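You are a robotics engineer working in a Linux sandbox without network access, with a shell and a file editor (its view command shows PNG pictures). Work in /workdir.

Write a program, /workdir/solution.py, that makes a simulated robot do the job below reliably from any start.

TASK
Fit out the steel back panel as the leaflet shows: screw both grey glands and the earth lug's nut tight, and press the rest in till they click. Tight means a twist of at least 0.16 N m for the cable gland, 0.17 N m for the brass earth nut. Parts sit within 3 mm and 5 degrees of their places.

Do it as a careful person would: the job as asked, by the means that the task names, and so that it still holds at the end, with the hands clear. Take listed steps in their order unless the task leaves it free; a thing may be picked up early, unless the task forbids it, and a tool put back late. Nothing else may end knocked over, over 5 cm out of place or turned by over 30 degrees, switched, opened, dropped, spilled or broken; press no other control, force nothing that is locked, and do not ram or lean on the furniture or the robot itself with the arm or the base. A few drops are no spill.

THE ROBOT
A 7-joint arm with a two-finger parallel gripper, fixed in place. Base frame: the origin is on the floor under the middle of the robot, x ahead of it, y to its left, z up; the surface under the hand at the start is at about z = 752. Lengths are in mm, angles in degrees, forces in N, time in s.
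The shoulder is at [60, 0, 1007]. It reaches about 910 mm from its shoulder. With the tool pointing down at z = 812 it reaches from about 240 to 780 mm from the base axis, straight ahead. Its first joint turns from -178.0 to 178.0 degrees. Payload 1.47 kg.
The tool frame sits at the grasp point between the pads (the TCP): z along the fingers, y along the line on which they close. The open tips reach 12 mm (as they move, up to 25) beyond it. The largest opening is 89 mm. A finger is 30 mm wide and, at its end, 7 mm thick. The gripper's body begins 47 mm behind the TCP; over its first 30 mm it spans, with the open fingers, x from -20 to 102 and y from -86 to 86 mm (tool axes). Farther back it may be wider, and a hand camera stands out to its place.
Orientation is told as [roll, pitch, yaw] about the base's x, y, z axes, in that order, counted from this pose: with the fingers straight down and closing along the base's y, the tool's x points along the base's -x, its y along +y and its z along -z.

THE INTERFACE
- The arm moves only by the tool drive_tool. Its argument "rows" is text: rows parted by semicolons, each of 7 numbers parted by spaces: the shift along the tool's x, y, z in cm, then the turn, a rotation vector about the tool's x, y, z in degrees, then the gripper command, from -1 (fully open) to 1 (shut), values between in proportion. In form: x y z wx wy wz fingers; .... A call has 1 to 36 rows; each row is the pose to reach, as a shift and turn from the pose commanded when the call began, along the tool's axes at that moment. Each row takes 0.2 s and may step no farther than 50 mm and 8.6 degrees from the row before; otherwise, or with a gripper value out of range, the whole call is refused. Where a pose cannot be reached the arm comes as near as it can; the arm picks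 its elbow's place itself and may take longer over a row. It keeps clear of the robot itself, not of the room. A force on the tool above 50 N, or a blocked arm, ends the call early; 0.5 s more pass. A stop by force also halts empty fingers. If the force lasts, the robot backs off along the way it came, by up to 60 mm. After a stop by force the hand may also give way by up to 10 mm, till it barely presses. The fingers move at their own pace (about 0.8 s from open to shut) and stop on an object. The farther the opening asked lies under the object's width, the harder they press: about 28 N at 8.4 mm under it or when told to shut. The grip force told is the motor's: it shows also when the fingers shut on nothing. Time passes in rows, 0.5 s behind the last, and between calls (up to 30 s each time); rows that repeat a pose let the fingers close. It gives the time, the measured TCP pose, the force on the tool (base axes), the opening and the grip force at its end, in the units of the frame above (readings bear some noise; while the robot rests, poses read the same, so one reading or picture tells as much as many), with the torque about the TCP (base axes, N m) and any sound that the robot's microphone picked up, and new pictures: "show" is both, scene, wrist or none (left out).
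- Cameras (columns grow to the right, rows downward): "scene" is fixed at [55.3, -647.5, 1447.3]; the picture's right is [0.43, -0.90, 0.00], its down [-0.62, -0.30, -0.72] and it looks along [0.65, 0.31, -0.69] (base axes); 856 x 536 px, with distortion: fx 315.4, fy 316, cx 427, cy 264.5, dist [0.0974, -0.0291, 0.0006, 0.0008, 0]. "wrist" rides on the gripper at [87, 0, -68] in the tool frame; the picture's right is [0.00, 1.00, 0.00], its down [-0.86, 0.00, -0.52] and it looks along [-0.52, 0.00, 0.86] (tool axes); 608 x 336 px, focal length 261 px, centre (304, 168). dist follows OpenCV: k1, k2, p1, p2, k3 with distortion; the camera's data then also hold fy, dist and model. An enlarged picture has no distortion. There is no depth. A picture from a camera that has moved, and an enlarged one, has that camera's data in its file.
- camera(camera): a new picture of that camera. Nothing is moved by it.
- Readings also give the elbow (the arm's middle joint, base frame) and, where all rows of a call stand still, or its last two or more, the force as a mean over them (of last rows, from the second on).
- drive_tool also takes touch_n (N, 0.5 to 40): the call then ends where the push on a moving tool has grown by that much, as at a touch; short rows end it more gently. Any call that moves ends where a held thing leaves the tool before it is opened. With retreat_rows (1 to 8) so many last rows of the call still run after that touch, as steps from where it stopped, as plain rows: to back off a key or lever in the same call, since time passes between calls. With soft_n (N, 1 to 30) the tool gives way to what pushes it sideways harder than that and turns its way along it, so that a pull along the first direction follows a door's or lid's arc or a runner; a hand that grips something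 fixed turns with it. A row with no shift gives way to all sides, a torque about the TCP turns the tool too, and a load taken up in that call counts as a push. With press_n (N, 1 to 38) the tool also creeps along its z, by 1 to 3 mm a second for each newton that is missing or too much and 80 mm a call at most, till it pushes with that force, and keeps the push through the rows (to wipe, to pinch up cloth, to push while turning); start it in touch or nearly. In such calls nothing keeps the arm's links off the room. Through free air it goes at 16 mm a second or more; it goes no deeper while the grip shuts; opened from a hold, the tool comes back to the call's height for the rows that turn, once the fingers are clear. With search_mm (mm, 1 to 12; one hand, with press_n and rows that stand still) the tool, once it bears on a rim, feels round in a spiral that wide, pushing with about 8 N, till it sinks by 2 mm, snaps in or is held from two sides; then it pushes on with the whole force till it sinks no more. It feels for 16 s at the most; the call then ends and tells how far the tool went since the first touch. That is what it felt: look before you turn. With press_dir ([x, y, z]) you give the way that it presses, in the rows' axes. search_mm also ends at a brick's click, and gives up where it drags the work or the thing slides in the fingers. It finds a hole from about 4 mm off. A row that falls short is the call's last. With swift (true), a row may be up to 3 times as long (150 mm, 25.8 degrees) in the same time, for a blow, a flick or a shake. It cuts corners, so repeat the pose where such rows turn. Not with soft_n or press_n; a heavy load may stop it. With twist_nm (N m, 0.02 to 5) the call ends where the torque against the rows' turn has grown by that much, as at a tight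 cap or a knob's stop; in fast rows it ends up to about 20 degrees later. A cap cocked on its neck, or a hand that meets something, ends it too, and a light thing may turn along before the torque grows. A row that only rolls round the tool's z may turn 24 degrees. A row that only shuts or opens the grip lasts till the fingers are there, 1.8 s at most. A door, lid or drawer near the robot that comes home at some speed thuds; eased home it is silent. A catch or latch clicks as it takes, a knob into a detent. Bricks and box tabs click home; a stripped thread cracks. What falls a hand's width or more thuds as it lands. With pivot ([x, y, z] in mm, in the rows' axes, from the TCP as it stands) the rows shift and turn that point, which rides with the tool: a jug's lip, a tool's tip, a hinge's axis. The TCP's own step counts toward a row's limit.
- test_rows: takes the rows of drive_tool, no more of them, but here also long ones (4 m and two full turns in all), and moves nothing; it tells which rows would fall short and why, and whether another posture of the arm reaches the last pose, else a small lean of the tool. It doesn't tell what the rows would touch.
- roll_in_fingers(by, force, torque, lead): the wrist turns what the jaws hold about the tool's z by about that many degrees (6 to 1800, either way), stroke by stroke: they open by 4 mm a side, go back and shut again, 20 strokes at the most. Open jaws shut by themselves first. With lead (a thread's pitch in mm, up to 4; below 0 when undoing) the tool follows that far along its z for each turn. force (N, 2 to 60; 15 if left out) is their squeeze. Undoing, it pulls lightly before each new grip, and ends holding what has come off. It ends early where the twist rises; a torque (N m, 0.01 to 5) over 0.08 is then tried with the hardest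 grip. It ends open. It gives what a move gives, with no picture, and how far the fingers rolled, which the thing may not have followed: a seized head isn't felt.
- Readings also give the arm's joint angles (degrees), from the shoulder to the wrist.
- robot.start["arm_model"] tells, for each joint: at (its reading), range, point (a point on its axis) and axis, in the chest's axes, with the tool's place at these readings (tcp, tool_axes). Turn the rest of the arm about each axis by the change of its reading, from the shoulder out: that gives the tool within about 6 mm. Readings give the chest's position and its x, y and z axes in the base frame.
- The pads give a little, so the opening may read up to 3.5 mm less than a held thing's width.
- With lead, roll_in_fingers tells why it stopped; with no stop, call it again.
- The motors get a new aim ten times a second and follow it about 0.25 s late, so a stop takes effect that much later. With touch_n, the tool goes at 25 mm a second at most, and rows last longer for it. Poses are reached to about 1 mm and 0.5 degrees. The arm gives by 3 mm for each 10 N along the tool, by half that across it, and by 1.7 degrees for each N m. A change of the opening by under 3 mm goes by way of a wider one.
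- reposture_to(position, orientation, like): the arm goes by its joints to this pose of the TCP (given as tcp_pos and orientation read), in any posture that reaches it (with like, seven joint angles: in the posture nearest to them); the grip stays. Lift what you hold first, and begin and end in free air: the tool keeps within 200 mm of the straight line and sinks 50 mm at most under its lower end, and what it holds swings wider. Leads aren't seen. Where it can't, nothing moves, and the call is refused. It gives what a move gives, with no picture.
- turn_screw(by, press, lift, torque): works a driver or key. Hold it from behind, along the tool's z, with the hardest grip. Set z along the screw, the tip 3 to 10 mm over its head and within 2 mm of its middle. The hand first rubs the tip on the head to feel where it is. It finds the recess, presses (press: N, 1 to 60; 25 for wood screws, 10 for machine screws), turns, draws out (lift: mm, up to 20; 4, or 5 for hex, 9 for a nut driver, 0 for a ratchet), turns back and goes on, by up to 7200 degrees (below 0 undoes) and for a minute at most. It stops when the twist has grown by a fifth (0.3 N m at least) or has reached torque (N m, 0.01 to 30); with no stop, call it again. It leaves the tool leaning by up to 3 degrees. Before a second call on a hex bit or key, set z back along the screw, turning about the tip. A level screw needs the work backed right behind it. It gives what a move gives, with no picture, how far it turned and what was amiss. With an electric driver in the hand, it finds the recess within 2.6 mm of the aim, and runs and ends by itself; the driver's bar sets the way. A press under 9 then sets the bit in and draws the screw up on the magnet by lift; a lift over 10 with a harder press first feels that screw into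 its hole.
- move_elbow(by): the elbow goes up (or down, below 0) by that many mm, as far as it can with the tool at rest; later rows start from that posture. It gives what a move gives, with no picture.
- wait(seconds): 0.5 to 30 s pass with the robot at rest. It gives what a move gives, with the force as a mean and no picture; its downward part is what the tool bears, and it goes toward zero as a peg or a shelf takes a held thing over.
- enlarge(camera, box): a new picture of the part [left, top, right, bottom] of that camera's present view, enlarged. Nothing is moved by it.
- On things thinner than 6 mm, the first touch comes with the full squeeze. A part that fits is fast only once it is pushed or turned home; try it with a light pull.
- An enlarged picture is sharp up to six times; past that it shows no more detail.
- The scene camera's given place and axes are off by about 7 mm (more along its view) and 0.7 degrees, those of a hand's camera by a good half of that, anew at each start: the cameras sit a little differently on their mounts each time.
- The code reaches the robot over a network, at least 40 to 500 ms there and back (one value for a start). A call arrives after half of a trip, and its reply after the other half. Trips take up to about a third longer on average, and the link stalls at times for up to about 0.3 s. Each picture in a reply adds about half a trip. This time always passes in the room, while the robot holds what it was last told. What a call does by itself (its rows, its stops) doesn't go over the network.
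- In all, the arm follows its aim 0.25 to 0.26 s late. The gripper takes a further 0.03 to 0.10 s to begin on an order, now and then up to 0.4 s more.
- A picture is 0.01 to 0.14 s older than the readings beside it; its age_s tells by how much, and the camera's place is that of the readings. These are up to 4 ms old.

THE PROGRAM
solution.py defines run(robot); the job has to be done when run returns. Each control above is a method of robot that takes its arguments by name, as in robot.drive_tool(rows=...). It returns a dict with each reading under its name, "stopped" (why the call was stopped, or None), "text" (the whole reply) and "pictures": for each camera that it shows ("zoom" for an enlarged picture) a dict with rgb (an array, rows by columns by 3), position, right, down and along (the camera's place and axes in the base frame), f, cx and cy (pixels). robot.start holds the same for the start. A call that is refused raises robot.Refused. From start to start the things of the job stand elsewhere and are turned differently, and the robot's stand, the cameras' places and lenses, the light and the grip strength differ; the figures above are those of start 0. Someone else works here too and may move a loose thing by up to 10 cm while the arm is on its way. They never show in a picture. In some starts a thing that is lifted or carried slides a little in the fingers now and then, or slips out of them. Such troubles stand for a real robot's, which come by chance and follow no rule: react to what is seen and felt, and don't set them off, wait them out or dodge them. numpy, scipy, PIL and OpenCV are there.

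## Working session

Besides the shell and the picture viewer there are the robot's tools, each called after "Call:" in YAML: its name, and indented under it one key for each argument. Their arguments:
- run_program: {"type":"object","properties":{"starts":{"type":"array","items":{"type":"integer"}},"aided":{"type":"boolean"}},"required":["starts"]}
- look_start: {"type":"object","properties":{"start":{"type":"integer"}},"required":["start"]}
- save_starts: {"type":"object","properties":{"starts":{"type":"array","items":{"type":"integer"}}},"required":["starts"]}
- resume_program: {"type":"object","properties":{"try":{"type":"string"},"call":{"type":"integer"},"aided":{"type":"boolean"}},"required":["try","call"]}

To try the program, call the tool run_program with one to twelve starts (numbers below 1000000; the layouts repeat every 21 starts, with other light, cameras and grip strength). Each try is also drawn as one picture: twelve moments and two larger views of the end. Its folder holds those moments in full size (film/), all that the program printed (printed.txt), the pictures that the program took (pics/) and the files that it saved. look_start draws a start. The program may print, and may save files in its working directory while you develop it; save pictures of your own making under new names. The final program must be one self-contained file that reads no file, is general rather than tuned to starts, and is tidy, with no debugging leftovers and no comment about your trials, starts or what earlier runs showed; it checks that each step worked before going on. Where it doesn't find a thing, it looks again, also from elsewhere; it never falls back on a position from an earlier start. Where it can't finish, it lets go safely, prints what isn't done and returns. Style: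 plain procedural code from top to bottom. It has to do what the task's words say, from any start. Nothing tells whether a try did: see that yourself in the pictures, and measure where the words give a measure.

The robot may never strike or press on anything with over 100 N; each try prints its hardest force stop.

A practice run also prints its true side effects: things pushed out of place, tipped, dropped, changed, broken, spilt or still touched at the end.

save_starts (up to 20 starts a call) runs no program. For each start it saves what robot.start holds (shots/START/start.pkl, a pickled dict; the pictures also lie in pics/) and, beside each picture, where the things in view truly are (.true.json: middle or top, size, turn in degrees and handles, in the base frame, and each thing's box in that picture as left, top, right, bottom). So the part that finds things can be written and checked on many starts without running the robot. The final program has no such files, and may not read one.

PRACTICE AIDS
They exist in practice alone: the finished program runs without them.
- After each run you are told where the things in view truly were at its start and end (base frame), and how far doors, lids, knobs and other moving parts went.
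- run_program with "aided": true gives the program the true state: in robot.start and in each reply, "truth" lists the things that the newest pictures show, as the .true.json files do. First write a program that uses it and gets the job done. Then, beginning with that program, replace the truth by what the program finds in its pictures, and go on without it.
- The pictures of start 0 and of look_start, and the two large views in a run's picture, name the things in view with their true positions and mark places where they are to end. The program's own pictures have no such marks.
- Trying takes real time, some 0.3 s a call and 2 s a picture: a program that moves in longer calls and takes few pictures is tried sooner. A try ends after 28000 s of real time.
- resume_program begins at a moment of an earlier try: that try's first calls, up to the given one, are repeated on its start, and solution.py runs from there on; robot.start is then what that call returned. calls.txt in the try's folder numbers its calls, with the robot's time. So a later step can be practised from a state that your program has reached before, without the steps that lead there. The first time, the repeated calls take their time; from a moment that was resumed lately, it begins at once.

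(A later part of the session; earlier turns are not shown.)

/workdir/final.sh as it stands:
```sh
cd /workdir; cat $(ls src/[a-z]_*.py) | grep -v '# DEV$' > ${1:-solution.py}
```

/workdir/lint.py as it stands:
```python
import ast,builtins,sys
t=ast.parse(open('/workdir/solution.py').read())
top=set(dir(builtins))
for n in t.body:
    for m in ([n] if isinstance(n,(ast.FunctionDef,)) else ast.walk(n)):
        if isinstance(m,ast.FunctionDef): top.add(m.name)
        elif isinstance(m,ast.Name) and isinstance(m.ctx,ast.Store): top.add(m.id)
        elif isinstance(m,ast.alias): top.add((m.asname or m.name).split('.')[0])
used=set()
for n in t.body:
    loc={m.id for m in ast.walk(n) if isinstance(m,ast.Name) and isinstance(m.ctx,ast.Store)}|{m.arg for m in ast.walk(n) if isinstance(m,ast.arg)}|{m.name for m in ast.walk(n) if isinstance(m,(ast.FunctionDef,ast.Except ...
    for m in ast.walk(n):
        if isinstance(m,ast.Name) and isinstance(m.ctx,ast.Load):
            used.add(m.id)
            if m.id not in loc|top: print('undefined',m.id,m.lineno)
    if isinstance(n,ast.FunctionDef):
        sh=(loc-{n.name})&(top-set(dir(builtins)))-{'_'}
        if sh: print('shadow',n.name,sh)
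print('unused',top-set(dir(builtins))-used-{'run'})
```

```bash
cd /workdir && sed -n 700,1085p /tmp/new.py
```

```text
def lathe(*profile, sides=32):
    """The corners of a round or six-sided piece, from (radius, z) pairs."""
    return np.vstack([ring(radius, z, sides) for radius, z in profile])


def slab(*profile):
    """The corners of a four-sided piece, from (length, width, z) triples."""
    return np.vstack([oblong(*level) for level in profile])


def shape(colour, pieces, bare=(), marks=(), **facts):
    """A kind of part from convex pieces. Bare pieces lack its colour; marks are loops on its faces."""
    lines, planes = [], []
    for k, corners in enumerate([*pieces, *bare]):
        hull = ConvexHull(corners)
        planes.append(np.unique(hull.equations.round(6), axis=0))
        for face, (triangle, others) in enumerate(zip(hull.simplices, hull.neighbors)):
            for corner, other in enumerate(others):
                normals = hull.equations[[face, other], :3]
                if face < other and angle(*normals) > 1:
                    lines.append((*corners[np.delete(triangle, corner)], *normals,
                                  angle(*normals) > 22, k < len(pieces)))
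    for loop, normal in marks:
        lines += [(a, b, normal, normal, True, False) for a, b in zip(loop, np.roll(loop, 1, 0))]
    samples = []
    for a, b, *rest in lines:
        length = np.linalg.norm(b - a)
        count = int(np.ceil(length / 3))
        samples += [(a + (b - a) * (k + 0.5) / count, unit(b - a), length / count, *rest) for k in range(count)]
    names = ("at", "along", "length", "one", "other", "crease", "coloured")
    edges = SimpleNamespace(**{name: np.array(values) for name, values in zip(names, zip(*samples))})
    points = np.vstack([*pieces, *bare])
    return SimpleNamespace(colour=colour, pieces=[*pieces, *bare], edges=edges, planes=planes,
                           points=np.vstack([points, edges.at[::4]]), middle=(points.min(0) + points.max(0)) / 2,
                           girth=0.7 * np.ptp(points, axis=0).sum(), **facts)


def band(low, high, width, breadth=0, spin=0, tip=0):
    """A band that the pads can hold: where it begins and ends along z, its width, and the breadth of its flats.

    Its axes, with the closing line along y, are the part's turned by spin about z and then by tip about y.
    """
    return SimpleNamespace(low=low, high=high, width=width, breadth=breadth, tip=abs(tip),
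                           axes=turn(Y, tip) @ turn(Z, spin))


def lamp(colour):
    return shape(colour, [lathe((11.4, 9.2), (11.4, 19.4)), lathe((9.3, 19.4), (9.3, 24.6), (5.8, 28.7))],
                 bare=[lathe((6, 0), (7.8, 2), (7.8, 9.2))],
                 period=0, seat=9.2, rests=(0, 90, 180), holds=[band(9.2, 19.4, 22.8)])


TUNNEL = np.array([[11.9, 5, 10.3], [11.9, -5, 10.3], [11.9, -5, 19.3], [11.9, 5, 19.3]])  # a clip's opening
LUG_EYE = -24.0 * X  # the middle of the lug's ring, from its sleeve
# period: the turn after which a part looks the same (0 if it is round).
# seat: z of the shoulder that comes to rest on the panel.
# rests: the tilts at which it stays where it is put down.
# holds: bands for the pads. A part is seated by the first.
KINDS = {
    "gland": shape("white", [lathe((8.8, 0), (9.8, 1.2), (9.8, 7.8)), lathe((15.6, 7.8), (15.6, 13.8), sides=6),
                             lathe((10.5, 13.8), (10.5, 16.6)), lathe((14.5, 16.6), (14.5, 28.7), sides=6),
                             lathe((12.4, 28.7), (11.5, 32.6), (8.2, 35.7))],
                   marks=[(ring(5, 35.7, 16), Z)],
                   period=60, seat=7.8, rests=(0, 92, 180),
                   holds=[band(16.6, 28.7, 25.2, 14, 30), band(16.6, 28.7, 29)]),
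    "grommet": shape("blue", [lathe((8, 0), (9.9, 2.3), (9.9, 6.4)), lathe((15, 6.4), (15, 15.4)),
                              lathe((10.8, 15.4), (10.8, 18.3)), lathe((8.2, 18.3), (8.2, 22)),
                              lathe((5.3, 22), (5.3, 25))],
                     period=0, seat=6.4, rests=(0, 48, 90, 180), holds=[band(6.4, 15.4, 30)]),
    "clip": shape("white", [slab((9.4, 5.4, 0), (12, 8, 1.3), (12, 8, 7.2)),
                            slab((23.8, 15.8, 7.2), (23.8, 15.8, 21.5))],
                  marks=[(TUNNEL, X), (TUNNEL * [-1, 1, 1], -X)],
                  period=180, seat=7.2, rests=(0, 90, 180),
                  holds=[band(7.2, 21.5, 16, 24), band(7.2, 21.5, 24, 16, 90)]),
    "grille": shape("black", [slab((80, 40, 0), (83, 43, 2), (83, 43, 7)), slab((94, 54, 7), (94, 54, 17))],
                    period=180, seat=7, rests=(0, 90, 180), holds=[band(7, 17, 54, 94)]),
    "green lamp": lamp("green"),
    "red lamp": lamp("red"),
    "lug": shape("sleeve", [slab((21.6, 9, 0), (24, 11.4, 1.2), (24, 11.4, 7.6), (21.6, 9, 8.8))],
                 bare=[lathe((7.3, 0), (7.3, 1.2)) + LUG_EYE],
                 marks=[(ring(3.7, 1.2, 16) + LUG_EYE, Z), (oblong(25, 4, 8.8), Z)],
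                 period=360, seat=0, rests=(0, 90, 180),
                 holds=[band(0, 8.8, 12, 20), band(0, 8.8, 12, 20, 180),
                        band(-11, 11, 9, 9, 90, -90), band(-11, 11, 9, 9, -90, -90)]),
    "nut": shape("brass", [lathe((6.6, 0), (6.6, 9.8)), lathe((11.6, 9.8), (11.6, 19))],
                 marks=[(ring(3.6, 19, 16), Z), (ring(3.6, 0, 16), -Z)],
                 period=0, seat=9.8, rests=(0, 90, 180), holds=[band(9.8, 19, 23.8)]),
    "buffer": shape("black", [lathe((3, 0), (4.7, 2.5), (4.7, 7.5)), lathe((13, 7.5), (13, 16.3), (11.4, 20.2))],
                    period=0, seat=7.5, rests=(0, 42, 90, 180), holds=[band(7.5, 16.3, 26)]),
}


# ---------------------------------------------------------------- colours

def ramp(value, zero, one):
    return np.clip((value - zero) / (one - zero), 0, 1)


def on_level(views, images, points):
    """What each view's image shows at an array of points; NaN outside its picture."""
    return np.array([sample(np.float32(image), project(view, points), np.nan)
                     for view, image in zip(views, images)])


def white_balance(views):
    """Gains for red, green and blue that take the cast out, judged by the plywood boards."""
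    u, v = np.meshgrid(np.r_[-390:-290:10, 340:390:10], np.r_[-10:50:10])
    wood = on_level(views, [view.rgb for view in views], on_bench(u, v, BOARD_TOP))
    return np.float32([1.09, 1, 0.79] / np.nanmedian(wood / (wood[..., 1:2] + 1), (0, 1, 2)))


def colours(view, blur=0.8):
    """How much each pixel looks like each material, from 0 to 1."""
    r, g, b = np.moveaxis(cv2.GaussianBlur(view.rgb * S.balance, None, blur) + 2, 2, 0)
    red, blue = r / g, b / g
    mat = ramp(red, 0.85, 0.75) * ramp(blue, 0.66, 0.72) * ramp(blue, 1.05, 0.95)
    wood = ramp(red, 0.95, 1.02) * ramp(blue, 0.62, 0.7) * ramp(blue, 0.9, 0.84)
    known = np.r_[g[mat > 0.5], g[wood > 0.5] / 1.75]
    light = g / (np.median(known) if len(known) > 3000 else 100)
    plain = ramp(red, 0.74, 0.9) * ramp(red, 1.35, 1.15) * ramp(blue, 0.82, 0.92) * ramp(blue, 1.4, 1.2)
    maps = dict(black=plain * ramp(light, 1.0, 0.75), white=plain * ramp(light, 0.6, 0.9),
                blue=ramp(blue, 1.15, 1.5), red=ramp(red, 1.35, 1.8),
                green=ramp(blue, 0.74, 0.62) * ramp(red, 0.8, 0.65),
                brass=ramp(blue, 0.66, 0.52) * ramp(red, 0.6, 0.78) * ramp(red, 1.8, 1.5),
                sleeve=ramp(blue, 0.68, 0.55) * ramp(red, 1.25, 1.1))
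    return {colour: likeness.astype(np.float16) for colour, likeness in maps.items()}


# ---------------------------------------------------------------- the survey

def find_front_edge(seen, places, width, ends, u_range):
    """Middle, turn and clearness of a box's front edge, from its colour on the mat's level."""
    along, side = np.linspace(6 - width / 2, width / 2 - 6, 24), np.linspace(6, 60, 10)
    inner, outer = (np.concatenate([along + 1j * inset] + [end * (width / 2 - inset) + 1j * side for end in ends])
                    for inset in (4, -4))
    u, v = (a.ravel() for a in np.meshgrid(np.arange(*u_range, 4), np.arange(150, 330, 3)))
    found = []
    for yaw in range(-20, 21):
        scores = 0
        for spots, sign in ((inner, 1), (outer, -1)):
            at = (u + 1j * v - complex(*places[0, 0]))[:, None] + np.exp(1j * np.radians(yaw)) * spots
            index = np.array([at.imag, at.real]) / (places[0, 1, 0] - places[0, 0, 0])
            scores = scores + sign * ndimage.map_coordinates(seen, index, order=1).mean(1)
        best = scores.argmax()
        found.append((np.array([u[best], v[best]]), yaw, scores[best]))
    return max(found, key=lambda edge: edge[2])


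def place_furniture(views, maps):
    """Puts the leaflet and the bin into the height map; False, with the map unchanged, where one isn't made out."""
    places = np.stack(np.meshgrid(np.arange(-600.0, 600, 3), np.arange(100.0, 440, 3)), -1)
    points = on_bench(places[..., 0], places[..., 1], 1)
    white, yellow = (np.nan_to_num(np.fmin.reduce(on_level(views, images, points)))
                     for images in ([m["white"] for m in maps], [m["brass"] + m["white"] for m in maps]))
    leaflet = find_front_edge(white, places, LEAFLET_SIZE[0], (-1, 1), (-140, 140))
    box = find_front_edge(yellow, places, BIN_SIZE[0], (-1,), (380, 540))
    if min(leaflet[2], box[2]) < 0.3:
        return False
    along, behind = map_places(*leaflet[:2])
    slope = np.minimum((behind + 5) / np.tan(np.radians(LEAFLET_LEAN)), LEAFLET_SIZE[2])
    S.furniture = np.float32(np.where((np.abs(along) < LEAFLET_SIZE[0] / 2 + 4) & (behind > -5), slope, 0))
    along, behind = map_places(*box[:2])
    S.furniture[(along > -BIN_SIZE[0] / 2 - 10) & (behind > -20)] = BIN_SIZE[2]
    return True


def loose_part(colour, p, score, width, sure):
    """A place that may hold a part. Its kind and pose come with a close look, which makes it fresh.

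    The hand keeps off a solid one. Where a sure one proves empty, something has been moved.
    """
    return SimpleNamespace(colour=colour, kind=None, p=p, R=None, score=score, width=width, solid=score > 0.45,
                           sure=sure, fresh=False, steady=False, seated=False)


def spot_parts(views, maps):
    """Places on the bench that show a part's colour, the clearest first."""
    step = 2.0
    places = np.stack(np.meshgrid(np.arange(MAT[0] + 10, MAT[1] - 10, step), np.arange(MAT[2], MAT[3], step)), -1)
    ground = height_at(S.ground, places)
    points = on_bench(places[..., 0], places[..., 1], np.where(ndimage.maximum_filter(ground, 5) > 7, 22.0, 15.0))
    free = ndimage.maximum_filter(np.maximum(99 * height_at(S.furniture, places), ground), 3) < 20
    free &= ~over(PANEL, places)
    hollow = ndimage.maximum_filter(ground == NEST_FLOOR, 3)
    spots = []
    for colour in ("black", "white", "blue", "red", "green", "brass"):
        seen = np.sort(on_level(views, [m[colour] for m in maps], points), 0)
        rank = np.isfinite(seen).sum(0) // (5 if colour == "white" else 2)  # glare shows in some views only
        shown = np.nan_to_num(np.take_along_axis(seen, rank[None], 0)[0]) * free
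        weight = 1 - 0.9 * (hollow & (colour == "black"))
        score = ndimage.gaussian_filter(shown * weight, 7 / step) / ndimage.gaussian_filter(weight, 7 / step)
        inside = ndimage.distance_transform_edt(ndimage.binary_closing(shown > 0.4, iterations=2)) * step
        score += 0.02 * ndimage.gaussian_filter(inside, 3)
        peaks = np.argwhere((score == ndimage.maximum_filter(score, 11)) & (score > 0.08) & free)
        if colour == "white":
            score -= 3 * np.maximum(ndimage.gaussian_filter(shown, 30 / step) - 0.14, 0)
        for peak in sorted(map(tuple, peaks), key=lambda peak: -inside[peak]):
            if all(spot.colour != colour or np.linalg.norm(spot.p - points[peak]) > 0.8 * spot.width for spot in spots):
                width = max(2 * inside[peak], 20)
                spots.append(loose_part(colour, points[peak], score[peak], width, score[peak] > 0.8))
    return sorted(spots, key=lambda spot: -spot.score)


def spot_changes(before, views, known, colour):
    """Places away from the known ones where something has come to lie, taken for parts of a colour."""
    step = 2.0
    places = np.stack(np.meshgrid(np.arange(MAT[0] + 10, MAT[1] - 10, step), np.arange(MAT[2], MAT[3], step)), -1)
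    points = on_bench(places[..., 0], places[..., 1], ndimage.grey_closing(height_at(S.ground, places), 12) + 10)
    total, count = np.zeros((2, *places.shape[:2]))
    for old in before:
        new = min(views, key=lambda view: np.linalg.norm(view.at - old.at) + np.linalg.norm(view.centre - old.centre))
        a, b = on_level([old, new], [old.rgb, new.rgb], points) + 20
        seen = np.isfinite(a + b).all(2) & (np.linalg.norm(new.at - old.at) < 8)
        if seen.any():
            b *= np.median(a[seen] / b[seen], 0)
            total[seen] += ramp(np.abs(a - b)[seen].max(1) / (a + b)[seen].max(1), 0.025, 0.11)
            count += seen
    taken = S.furniture.copy()
    for part in known:
        draw_part(taken, part)
    change = total / np.maximum(count, 1) * (height_at(grow(taken, 4), places) == 0)
    score = ndimage.gaussian_filter(change, 6 / step)
    peaks = np.argwhere((score == ndimage.maximum_filter(score, 21)) & (score > 0.35))
    score = np.where(score > 0.6, 1 + score, 0.6 * score)  # faint changes are mostly shadows
    return [loose_part(colour, points[peak], score[peak], 40, False) for peak in map(tuple, peaks)]


# ---------------------------------------------------------------- fitting a part's shape to pictures

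def prepare(view, kind):
    """A view with its picture made ready for fitting: colour, and likeness to the part, sharp and soft."""
    layers = np.dstack([view.rgb * S.balance, colours(view)[kind.colour]]).astype(np.float32)
    sharp, soft = (cv2.GaussianBlur(layers, None, blur) for blur in (0.9, 2.5))
    return SimpleNamespace(**vars(view), sharp=sharp, soft=soft)


def visible_edges(kind, p, R, eye):
    """Points on the edges that an eye sees, the directions across them, their weights, and which bound the colour."""
    edges, eye = kind.edges, (eye - p) @ R
    front, other_front = (np.sum((eye - edges.at) * normal, 1) > 0 for normal in (edges.one, edges.other))
    use = np.nonzero((front != other_front) | (front & edges.crease))[0]
    at, way = edges.at[use], unit(eye - edges.at[use])
    hidden, inner = np.zeros((2, len(use)), bool)
    for planes in kind.planes:
        slope = way @ planes[:, :3].T
        meet = -(at @ planes[:, :3].T + planes[:, 3] + 0.2) / np.where(np.abs(slope) < 1e-6, 1e-6, slope)
        enter, leave = np.where(slope < 0, meet, -999).max(1), np.where(slope >= 0, meet, 999).min(1)
        hidden |= (enter < leave) & (leave > 0.1)
        inner |= enter < leave
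    use, way, outer = use[~hidden], way[~hidden], ~inner[~hidden]
    across = np.cross(edges.along[use], way)
    weight = edges.length[use] * np.linalg.norm(across, axis=1) * np.where(outer, 1, 0.5)
    across = unit(across * np.sign(np.sum(across * (edges.one + edges.other)[use], 1) + 1e-9)[:, None])
    return p + edges.at[use] @ R.T, across @ R.T, weight, outer & edges.coloured[use]


def contrast(one, other):
    """How far two colours lie apart, hue counting more than brightness."""
    change = one[..., :3] - other[..., :3]
    grey = change.mean(-1, keepdims=True)
    return np.linalg.norm(0.6 * grey + 1.5 * (change - grey), axis=-1)


def find_edges(view, at, across, bounds, reach):
    """How far across each model edge the picture's edge lies, and how sure that is."""
    spacing = max(np.mean(np.linalg.norm(at - view.at, axis=1)) / view.f, 0.2)
    steps = spacing * np.arange(-int(reach / spacing) - 6, int(reach / spacing) + 7)
    pixels = project(view, at[:, None] + across[:, None] * steps[:, None])
    seen = sample(view.sharp, pixels, np.nan)
    change = np.nan_to_num(contrast(seen[:, :-2], seen[:, 2:]))
    before, middle, after = change[:, 3:-5], change[:, 4:-4], change[:, 5:-3]
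    level = np.nan_to_num(seen[:, 5:-5, 1]) + 25
    sure = np.tanh((middle - 0.6 * np.minimum(change[:, :-8], change[:, 8:])) / level / 0.07)
    inside, outside = np.nan_to_num(seen[:, 1:-9, 3]), np.nan_to_num(seen[:, 9:-1, 3])
    sure *= np.where(bounds[:, None], 0.1 + 0.3 * inside + 0.6 * np.clip(inside - outside, 0, 1), 0.7)
    sure *= (middle >= before) & (middle > after)
    offsets = steps[5:-5] + spacing * np.clip(0.5 * (after - before) / (2 * middle - after - before + 1e-6), -0.5, 0.5)
    best = np.arange(len(at)), np.argmax(sure * np.exp(-2 * (offsets / (reach + 0.3)) ** 2), 1)
    return offsets[best], np.maximum(sure[best], 0)


def refine(kind, p, R, views, reaches, loose=(5, 5, 5, 30, 30, 30), frame=np.eye(3), resting=True):
    """Moves a pose till the part's edges lie on the pictures' edges; also gives each view's score.

    loose tells how far it is likely to shift along and turn about the frame's axes.
    """
    stiffness = np.diag(1 / np.r_[loose[:3], np.radians(loose[3:])] ** 2)
    moved = np.zeros(6)
    for reach in reaches:
        middle = p + R @ kind.middle
        normal, pull, scores = stiffness.copy(), -stiffness @ moved, []
        for view in views:
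            at, across, weight, bounds = visible_edges(kind, p, R, view.at)
            offsets, sure = find_edges(view, at, across, bounds & resting, reach)
            usual = weight.sum() / 2 + kind.girth
            if resting:
                weight = weight * in_sight(at + 0.7 * Z, view.at)
            scores.append((sure * np.exp(-2 * offsets ** 2) - 0.15) @ weight / usual)
            J = np.hstack([across @ frame, np.cross(at - middle, across) @ frame])
            trust = weight * sure ** 2 / (1 + (2.5 * offsets / reach) ** 2) / (0.3 * reach + 0.3) ** 2
            normal += J.T * trust @ J
            pull += J.T @ (trust * offsets)
        step = np.linalg.solve(normal, pull)
        moved += step
        R = Rotation.from_rotvec(frame @ step[3:]).as_matrix() @ R
        p = middle + frame @ step[:3] - R @ kind.middle
    return p, R, np.array(scores)


def attitudes(kind):
    """Ways that a part of this kind may be turned as it lies."""
    period, flat = kind.period, kind.middle[2] < 9
    for tilt in (0, 180):
        for spin in np.arange(0, period, 12 if flat or period < 90 else 22.5) if period else [0]:
            yield turn(Z, spin) @ turn(Y, tilt)
    for tilt in () if flat and period < 360 else (45, 90) if period else (22, 45, 68, 92, 135):
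        for bearing in range(0, 360, 30):
            for spin in np.arange(0, period, min(period / 2, 90)) if period else [0]:
                yield turn(Z, bearing) @ turn(Y, tilt) @ turn(Z, spin)


def rest_height(kind, R, middles, heights):
    """How high a part's middle lies when it rests on a height map, at bench places of its middle."""
    points = (kind.points - kind.middle) @ R.T @ S.axes
    points = points[np.argsort(points[:, 2])[:int(0.7 * len(points)):2]]
    return (height_at(heights, middles[:, None, :2] + points[:, :2]) - points[:, 2]).max(1)


def rough_poses(kind, views, point, spread):
    """The best place for each attitude on a coarse grid round a point, as (score, p, R)."""
    low, high = -grow(-S.ground, 3), grow(S.ground, 2)
    grid = np.stack(np.meshgrid(*[np.arange(-half, half + 1, 2.5) for half in spread], [0]), -1).reshape(-1, 3)
    grid = (grid + to_bench(point)) * [1, 1, 0]
    found = []
    for R in attitudes(kind):
        lowest, highest = (rest_height(kind, R, grid, heights) for heights in (low, high))
        middles = np.vstack([(grid + (lowest + up)[:, None] * Z)[lowest + up < highest + 1] for up in (0, 3, 6, 9, 12)])
        middles = on_bench(*middles.T)
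        score, nominal = 0, middles.mean(0)
        for view in views:
            at, across, weight, bounds = (a[::3] for a in visible_edges(kind, nominal - R @ kind.middle, R, view.at))
            places = (middles - nominal)[:, None] + at
            inside, outside = (sample(view.soft, project(view, places + side * across)) for side in (-1.2, 1.2))
            edge = np.tanh(contrast(inside, outside) / (inside[..., 1] + outside[..., 1] + 50) / 0.06)
            match = 0.4 * edge + bounds * (0.8 * inside[..., 3] - 0.6 * outside[..., 3])
            score += match @ weight / weight.sum() / len(views)
        found.append((score.max(), middles[score.argmax()] - R @ kind.middle, R))
    return sorted(found, key=lambda pose: -pose[0])


def fit_pose(kind, views, point, spread):
    """The pose in which a part of this kind best explains the pictures, as (score, p, R)."""
    views = [prepare(view, kind) for view in views]
    low, high = -grow(-S.ground, 1), grow(S.heights, 1)

    def polish(p, R):
        p, R, scores = refine(kind, p, R, views, (3, 2.5, 2, 1.5, 1.2, 1, 0.7))
        middle = to_bench(p + R @ kind.middle)[None]
        lowest, highest = (rest_height(kind, R, middle, heights)[0] for heights in (low, high))
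        afloat = middle[0, 2] - np.clip(middle[0, 2], lowest, highest)
        fit = (scores.mean() - 0.05 * np.clip(abs(afloat) - 0.8, 0, 3), p, R)
        if 0.8 < abs(afloat) < 5:
            p, R, scores = refine(kind, p - afloat * Z, R, views, (2.5, 2, 1.5, 1.2, 1, 0.7), (5, 5, 0.01, 2, 2, 30))
        return max(fit, (scores.mean() if abs(afloat) < 5 else -1, p, R), key=lambda fit: fit[0])

    rough = rough_poses(kind, views, point, spread)
    of_each_tilt = {round(pose[2][2, 2], 2): k for k, pose in reversed(list(enumerate(rough)))}
    first = {*range(8), *of_each_tilt.values()}
    best = max((polish(*rough[k][1:]) for k in first), key=lambda fit: fit[0])
    if best[0] < CLEAR_FIT:
        best = max([best] + [polish(*rough[k][1:]) for k in set(range(20)) - first], key=lambda fit: fit[0])
    if best[0] < CLEAR_FIT or best[2][2, 2] < 0.999:
        for axis in np.vstack([np.eye(3), -np.eye(3)] * 2):
            _, p, R = best
            turned = turn(axis, 16) @ R
            best = max(best, polish(p + (R - turned) @ kind.middle, turned), key=lambda fit: fit[0])
    return best


# ---------------------------------------------------------------- choosing a grasp
# A grasp's p and R are the part's pose in the tool frame, and its pose is the tool's as it takes the part.
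# A direct one can seat the part. Any other puts it down, with the part's direction "up" upward.

def spins(kind):
    """The turns about its axis that leave a part looking the same."""
```

```bash
cd /workdir && sed -n 1085,1305p /tmp/new.py
```

```text
    """The turns about its axis that leave a part looking the same."""
    return np.arange(0, 360, kind.period or 15)


def tool_at(p, R, held_p, held_R):
    """The tool's poses that give a held part the poses p, R."""
    axes = R @ np.swapaxes(held_R, -1, -2)
    return p - (axes @ held_p[..., None])[..., 0], axes


def crowding(p, R, width, opening):
    """What it costs to come to tool poses and work the fingers there; infinite where there is no room."""
    fingers, body = hand_points(opening)
    fingers = np.vstack([fingers, hand_points(width)[0][::2]])
    left = np.nonzero(gap(p, R, fingers[fingers[:, 2] > tip_reach(opening) - 1], S.grown[0]) > 0.8)[0]
    for back in (0, 8, 20, 40):
        left = left[gap(p[left] - back * R[left, :, 2], R[left], fingers[::3], S.grown[0]) > 0.8]
        left = left[gap(p[left] - back * R[left, :, 2], R[left], body, S.grown[-1]) > 4]
    cost = np.full(len(p), np.inf)
    for margin, heights in zip(MARGINS, S.grown):
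        left = left[gap(p[left], R[left], fingers, heights) > 0.8]
        cost[left] = 60 / margin - 60 / MARGINS[-1]
    return cost


def handiest(p, R, cost, width, opening, best=np.inf, suits=lambda k: True):
    """The whole cost and the number of the cheapest tool pose with room and reach; None if none beats best."""
    tilt = angle(R[:, :, 2], -Z)
    cost = np.where(tilt < 68, cost + tilt / 6, np.inf)
    order, winner = np.argsort(cost), None
    for first in range(0, len(order), 250):
        left = order[first:first + 250]
        left = left[cost[left] < best]
        if not len(left):
            break
        cost[left] += crowding(p[left], R[left], width, opening)
        for back, up in ((0, 0), (0, 45), (STAND_OFF, 0)):
            left = left[cost[left] < best]
            if len(left):
                q, reachable = inverse(p[left] - back * R[left, :, 2] + up * Z, R[left])
                strain = (np.abs(q[:, 4]) + np.abs(q[:, 6])) / 200 + 2 * ramp(q[:, 3], 40, 15)
                cost[left] += np.where(reachable & arm_clear(q), strain, np.inf)
        for k in left[np.argsort(cost[left])]:
            if cost[k] < best and suits(k):
                best, winner = cost[k], k
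    return best, winner


def seat_pose(job, held, spare=0):
    """The pose in which a held part is best seated, if need be to within spare mm; None where there is none."""
    R = S.axes @ turn(Z, spins(KINDS[job.kind]))
    _, k = handiest(*tool_at(job.p + spare * Z, R, held.p, held.R), 0, held.width, held.width + 7)
    return None if k is None else (job.p, R[k])


def rest_pose(held, near, job=None, spare=0):
    """A pose for a held part on a free, flat and well reached place; None where there is none.

    For a job, the part is laid so that the next grasp can seat it, or right it further.
    The hand has to be able to bring it to within spare mm over that place.
    """
    kind = KINDS[held.kind]
    places = np.stack(np.meshgrid(np.arange(-540, 541, 10), np.arange(MAT[2] + 40, 250, 10)), -1).reshape(-1, 2)
    level = np.uint8((grow(S.heights, 1) == -grow(-S.heights, 1)) & (S.heights <= BOARD_TOP))
    room = height_at(cv2.distanceTransform(level, cv2.DIST_L2, 3), places) - np.abs(kind.points[:, 0]).max()
    spots = on_bench(*places.T, height_at(S.heights, places))
    reach = np.linalg.norm((spots - S.shoulder)[:, :2], axis=1)
    cost = (np.maximum(np.abs(reach - 470) - 70, 0) / 6 + np.maximum(45 - room, 0)
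            + np.maximum(-40 - places[:, 1], 0) / 5 + np.linalg.norm(spots - near, axis=1) / 60)
    chosen = []
    for k in np.argsort(cost):
        if room[k] > 12 and len(chosen) < 16 and all(np.linalg.norm(spots[k] - spots[other]) > 35 for other in chosen):
            chosen.append(k)
    chosen, yaw = (a.ravel() for a in np.meshgrid(chosen, np.arange(0, 360, 15)))
    R = turn(Z, yaw) @ swing(held.up, Z)
    p = spots[chosen] - R @ kind.middle * [1, 1, 0] - (kind.points @ held.up).min() * Z
    heading = np.abs(angle(R[:, :, 2] * [1, 1, 0], (p - S.shoulder) * [1, 1, 0]) - 55) * (held.up[2] < 0.9)
    tilt, tries = angle(held.up, Z), iter(range(15, 0, -1))

    def leads_on(k):
        laid = SimpleNamespace(kind=held.kind, p=p[k], R=R[k])
        return not (job and next(tries, 0)) or plan_grasp(laid, job, steepest=tilt - 5, placed=False)

    tool = tool_at(p + (held.fall + spare) * Z, R, held.p, held.R)
    cost = cost[chosen] + heading / 10 + turn_between(S.R, tool[1]) / 15 + (tilt > 5) * 10 * S.dice.random(len(p))
    _, k = handiest(*tool, cost, held.width, held.across + 6, suits=leads_on)
    return None if k is None else (p[k], R[k])


def grasps(kind, hold, across):
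    """Ways to take a part by a band.

    Gives the part's poses in the hand, their costs, which of them can seat it, the least tilt
    at which each can put it on a flat (NaN for none), and how far above the flat the fingers leave it.
    """
    half, width, breadth = (hold.high - hold.low) / 2, hold.width, hold.breadth
    lean, aside, depth, slide = (a.ravel() for a in np.meshgrid(
        np.arange(-165, 181, 15), np.arange(-10, 11, 2), np.arange(half - 9, half + 5),
        np.unique(np.array([-1, 0, 1]) * max(breadth / 2 - 20, 0))))
    side, along = np.meshgrid(np.array([-0.35, 0, 0.35]) * min(breadth, 30), np.linspace(-half, half, 9))
    sin, cos = np.sin(np.radians(lean))[:, None, None], np.cos(np.radians(lean))[:, None, None]
    inside = np.minimum(15 - np.abs(aside[:, None, None] + along * sin - side * cos),
                        depth[:, None, None] + along * cos + side * sin)
    covered = 2 * half * ramp(inside, 0, 4).mean(1)  # how much of three lines up the band the pads meet
    cost = 60 / (covered.mean(1) + 0.01) + (np.abs(aside) + np.abs(slide)) / 2
    R = (turn(Y, lean) @ DOWN).transpose(0, 2, 1)
    p = np.c_[aside, 0 * aside, tip_reach(width) - depth] - R[:, :, 0] * slide[:, None]
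    p -= R @ [0, kind.middle @ hold.axes @ Y, hold.low + half]
    fingers, body = (np.vstack(points) for points in zip(hand_points(width), hand_points(across + 6)))
    tilts, falls = np.full((2, len(p)), np.nan)
    for tilt in np.outer(kind.rests[::-1], (-1, 1)).ravel():
        up = turn(Y, tilt - lean) @ Z @ DOWN
        levels = kind.points @ hold.axes @ turn(Y, tilt) @ Z
        if levels.min() + levels.max() < -1 and abs(tilt) == 90:  # the lug doesn't stand on its ring
            continue
        floor = np.sum(p * up, 1) + levels.min()
        fall = np.maximum(floor + np.maximum(1 - (up @ fingers.T).min(1), 5 - (up @ body.T).min(1)), 0)
        suits = (fall <= 12 * (abs(tilt) + hold.tip == 90)) & (up[:, 2] < -0.4)
        tilts[suits], falls[suits] = tilt, fall[suits]
    fine = covered.max(1) > 2.4
    seats = (lean == 0) & (slide == 0) & (depth < half - 1.2)
    return p[fine], R[fine], cost[fine], seats[fine], tilts[fine], falls[fine]


def squared_up(part):
    """A part's pose without a tilt too small to be real, and with a round part's y axis level."""
    kind, axis, R = KINDS[part.kind], part.R[:, 2], part.R
    if not kind.period:
        R = turn(Z, np.degrees(np.arctan2(axis[1], axis[0]))) @ turn(Y, angle(axis, Z))
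    for axis in R.T:
        if abs(axis[2]) > 0.996:
            R = swing(axis, np.sign(axis[2]) * Z) @ R
    p = part.p + (part.R - R) @ kind.middle
    middle = to_bench(p + R @ kind.middle)
    afloat = middle[2] - rest_height(kind, R, middle[None], S.ground)[0]
    return p - afloat * Z * (abs(afloat) < 1.5), R


def plan_grasp(part, job=None, skew=(0, 0, 0), steepest=np.inf, placed=True):
    """The best grasp of a part: one that can seat it for a job, else one that can put it down in a better way.

    With a skew (degrees about the part's axes) the closing fingers have to square the part up.
    steepest limits the tilt at which it is put down; placed asks that there is a place for that.
    """
    kind, (origin, axes) = KINDS[part.kind], squared_up(part)
    skewed = axes @ Rotation.from_rotvec(skew, degrees=True).as_matrix()
    origin = origin + (axes - skewed) @ kind.middle - 0.2 * abs(skew[0]) * Z
    best, winner, places = np.inf, None, {}

    def grasp_number(k):
        way, spin = divmod(k, len(turns))
        tilt, fall = (0, 0) if direct else (tilts[way], falls[way])
        return SimpleNamespace(kind=part.kind, p=held_p[way], R=held_R[k], pose=(p[k], R[k]), direct=direct,
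                               up=turns[spin].T @ turn(Y, tilt) @ Z, fall=fall,
                               width=hold.width, across=across, opening=across + slack)

    def has_place(k):
        key = (id(hold), direct, k // len(turns))
        if key not in places:
            grasp = grasp_number(k)
            places[key] = seat_pose(job, grasp) if direct else not placed or rest_pose(grasp, origin)
        return bool(places[key])

    for direct, hold in [(True, kind.holds[0])] * bool(job) + [(False, hold) for hold in kind.holds]:
        across = max(np.ptp(kind.points @ hold.axes @ Y), hold.width) + 0.6 * np.linalg.norm(skew)
        held_p, leaning, cost, seats, tilts, falls = grasps(kind, hold, across)
        if not direct:
            cost += 45 + np.abs(tilts) + hold.tip + 6 * falls
        cost[~(seats if direct else np.abs(tilts) + hold.tip < steepest)] = np.inf
        turns = hold.axes.T @ turn(Z, -spins(kind))
        held_R = (leaning[:, None] @ turns).reshape(-1, 3, 3)
        p, R = tool_at(origin, skewed, np.repeat(held_p, len(turns), 0), held_R)
        cost = np.repeat(cost, len(turns)) + np.where(np.abs(R[:, 2, 1]) < 0.55, 40 * np.abs(R[:, 2, 1]), np.inf)
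        for slack, dear in ((11, 0), (5, 15)):
            best, k = handiest(p, R, cost + dear, hold.width, across + slack, best, has_place)
            winner = winner if k is None else grasp_number(k)
    return winner


def pinches(part):
    """Ways to shut the fingers on whatever stands out of a part: tool places, tool axes, widths and costs."""
    kind, ways = KINDS[part.kind], []
    points = np.vstack([kind.points, kind.edges.at]) @ part.R.T
    for yaw, lean in product(range(0, 360, 15), (0, 20, -20)):
        R = turn(Z, yaw) @ turn(Y, lean) @ DOWN
        local = points @ R
        for aside, depth in product((-10, -5, 0, 5, 10), np.arange(3, 18, 1.5)):
            x, z = (part.R @ kind.middle) @ R[:, 0] + aside, local[:, 2].min() + depth
            inside = np.minimum(15 - np.abs(local[:, 0] - x), z - local[:, 2])
            between, firm = local[inside > -0.5], local[inside > 2]
            if len(firm) and np.ptp(firm[:, 1]) > 7 and np.ptp(between[:, 1]) < FULL_OPENING - 12:
                low, high = between[:, 1].min(), between[:, 1].max()
                touches = [firm[side * firm[:, 1] > (side * firm[:, 1]).max() - 0.7, ::2].mean(0) for side in (-1, 1)]
                askew = np.linalg.norm(touches[0] - touches[1]) + 8 * (high - low - np.ptp(firm[:, 1]))
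                ways.append((part.p + R @ [x, (low + high) / 2, z - tip_reach(high - low)], R,
                             round(high - low), askew + 60 / depth + abs(aside) / 3))
    return (np.array(values) for values in zip(*ways))


def plan_pinch(part):
    """A makeshift grasp that takes a part out of a tight spot as it lies; None where there is none."""
    update_world(part)
    p, R, widths, cost = pinches(part)
    cost += 8 * S.dice.random(len(cost))
    best, winner = 70, None
    for width in np.unique(widths):
        best, k = handiest(p, R, np.where(widths == width, cost, np.inf), width, width + 6, best)
        if k is not None:
            winner = SimpleNamespace(kind=part.kind, p=(part.p - p[k]) @ R[k], R=R[k].T @ part.R, pose=(p[k], R[k]),
                                     direct=False, up=part.R[2], fall=0,
                                     width=width, across=width + 3, opening=width + 6)
    return winner


# ---------------------------------------------------------------- looking at one part

def middle_of(part):
    return part.p + part.R @ KINDS[part.kind].middle if part.kind else part.p


def colours_from_afar(name):
```

```bash
cd /workdir && sh final.sh && python3 lint.py; grep -c -E "dev_|DEV" solution.py; awk 'length>120' solution.py | wc -l; cp -r src src_v039; cp solution.py sol_v039.py; md5sum solution.py; diff sol_v034.py solution.py; free -g; nproc
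```

```text
shadow on_bench {'u'}
shadow draw_ground {'u'}
shadow map_places {'u'}
shadow pattern_shift {'u'}
shadow hole_pixels {'u'}
shadow locate_panel {'u'}
shadow overview {'u'}
shadow white_balance {'u'}
shadow find_front_edge {'u'}
shadow lug_turn {'u'}
shadow list_jobs {'u'}
unused set()
0
0
7358a80add3e445d5ff8a859ff7d7d5f  solution.py
34c34,35
< THREADS = {"gland": (1.5, 0.3, 1050), "nut": (1.0, 0.22, 2130)}  # lead, torque, degrees till it bears
---
> THREADS = {"gland": (1.5, 0.34, 1050), "nut": (1.0, 0.25, 2130)}  # lead, torque aimed at, degrees till it bears
> TIGHT = 0.19  # the least torque that will do, where the pads hold no more
1562a1564,1577
> def pull_up(job):
>     """Twists a gland or the nut slowly with the hardest grip; tells whether it is felt to be tight."""
>     p, R = over_thread(job, 0)[0], plumb(S.R) @ turn(Z, -60 * (S.reply["joint angles"][6] > 100))
>     for torque in (job.torque, TIGHT, TIGHT):
>         set_fingers(max(S.opening, job.opening))
>         follow(line(S.aim, (p, R)))
>         settle_at(p, R)
>         S.opening = 0
>         follow([S.aim] * 5 + [(S.aim[0], S.aim[1] @ spin) for spin in turn(Z, np.arange(2, 61, 2))], twist_nm=torque)
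>         if "torque" in (S.reply["stopped"] or ""):
>             return True
>     return False
> 
> 
1566c1581
<     False where it falls out, or where it jams early; then it is undone again.
---
>     False where it falls out, jams early or doesn't get tight; then it is undone again.
1573c1588
<         rolled, why = roll(job, 1800, job.torque)
---
>         rolled, why = roll(job, 1800, 0.6 * job.torque)
1577c1592
<         if "twist" in why or left < -900:
---
>         if "twist" in why and left > 0.3 * job.turns:
1579,1581c1594,1595
<     if left < 0.3 * job.turns:
<         roll(job, 80, 1.15 * job.torque)
<         return True
---
>         if ("twist" in why or left < -200) and pull_up(job):
>             return True
               total        used        free      shared  buff/cache   available
Mem:               3           0           3           0           0           3
Swap:              0           0           0
2
```

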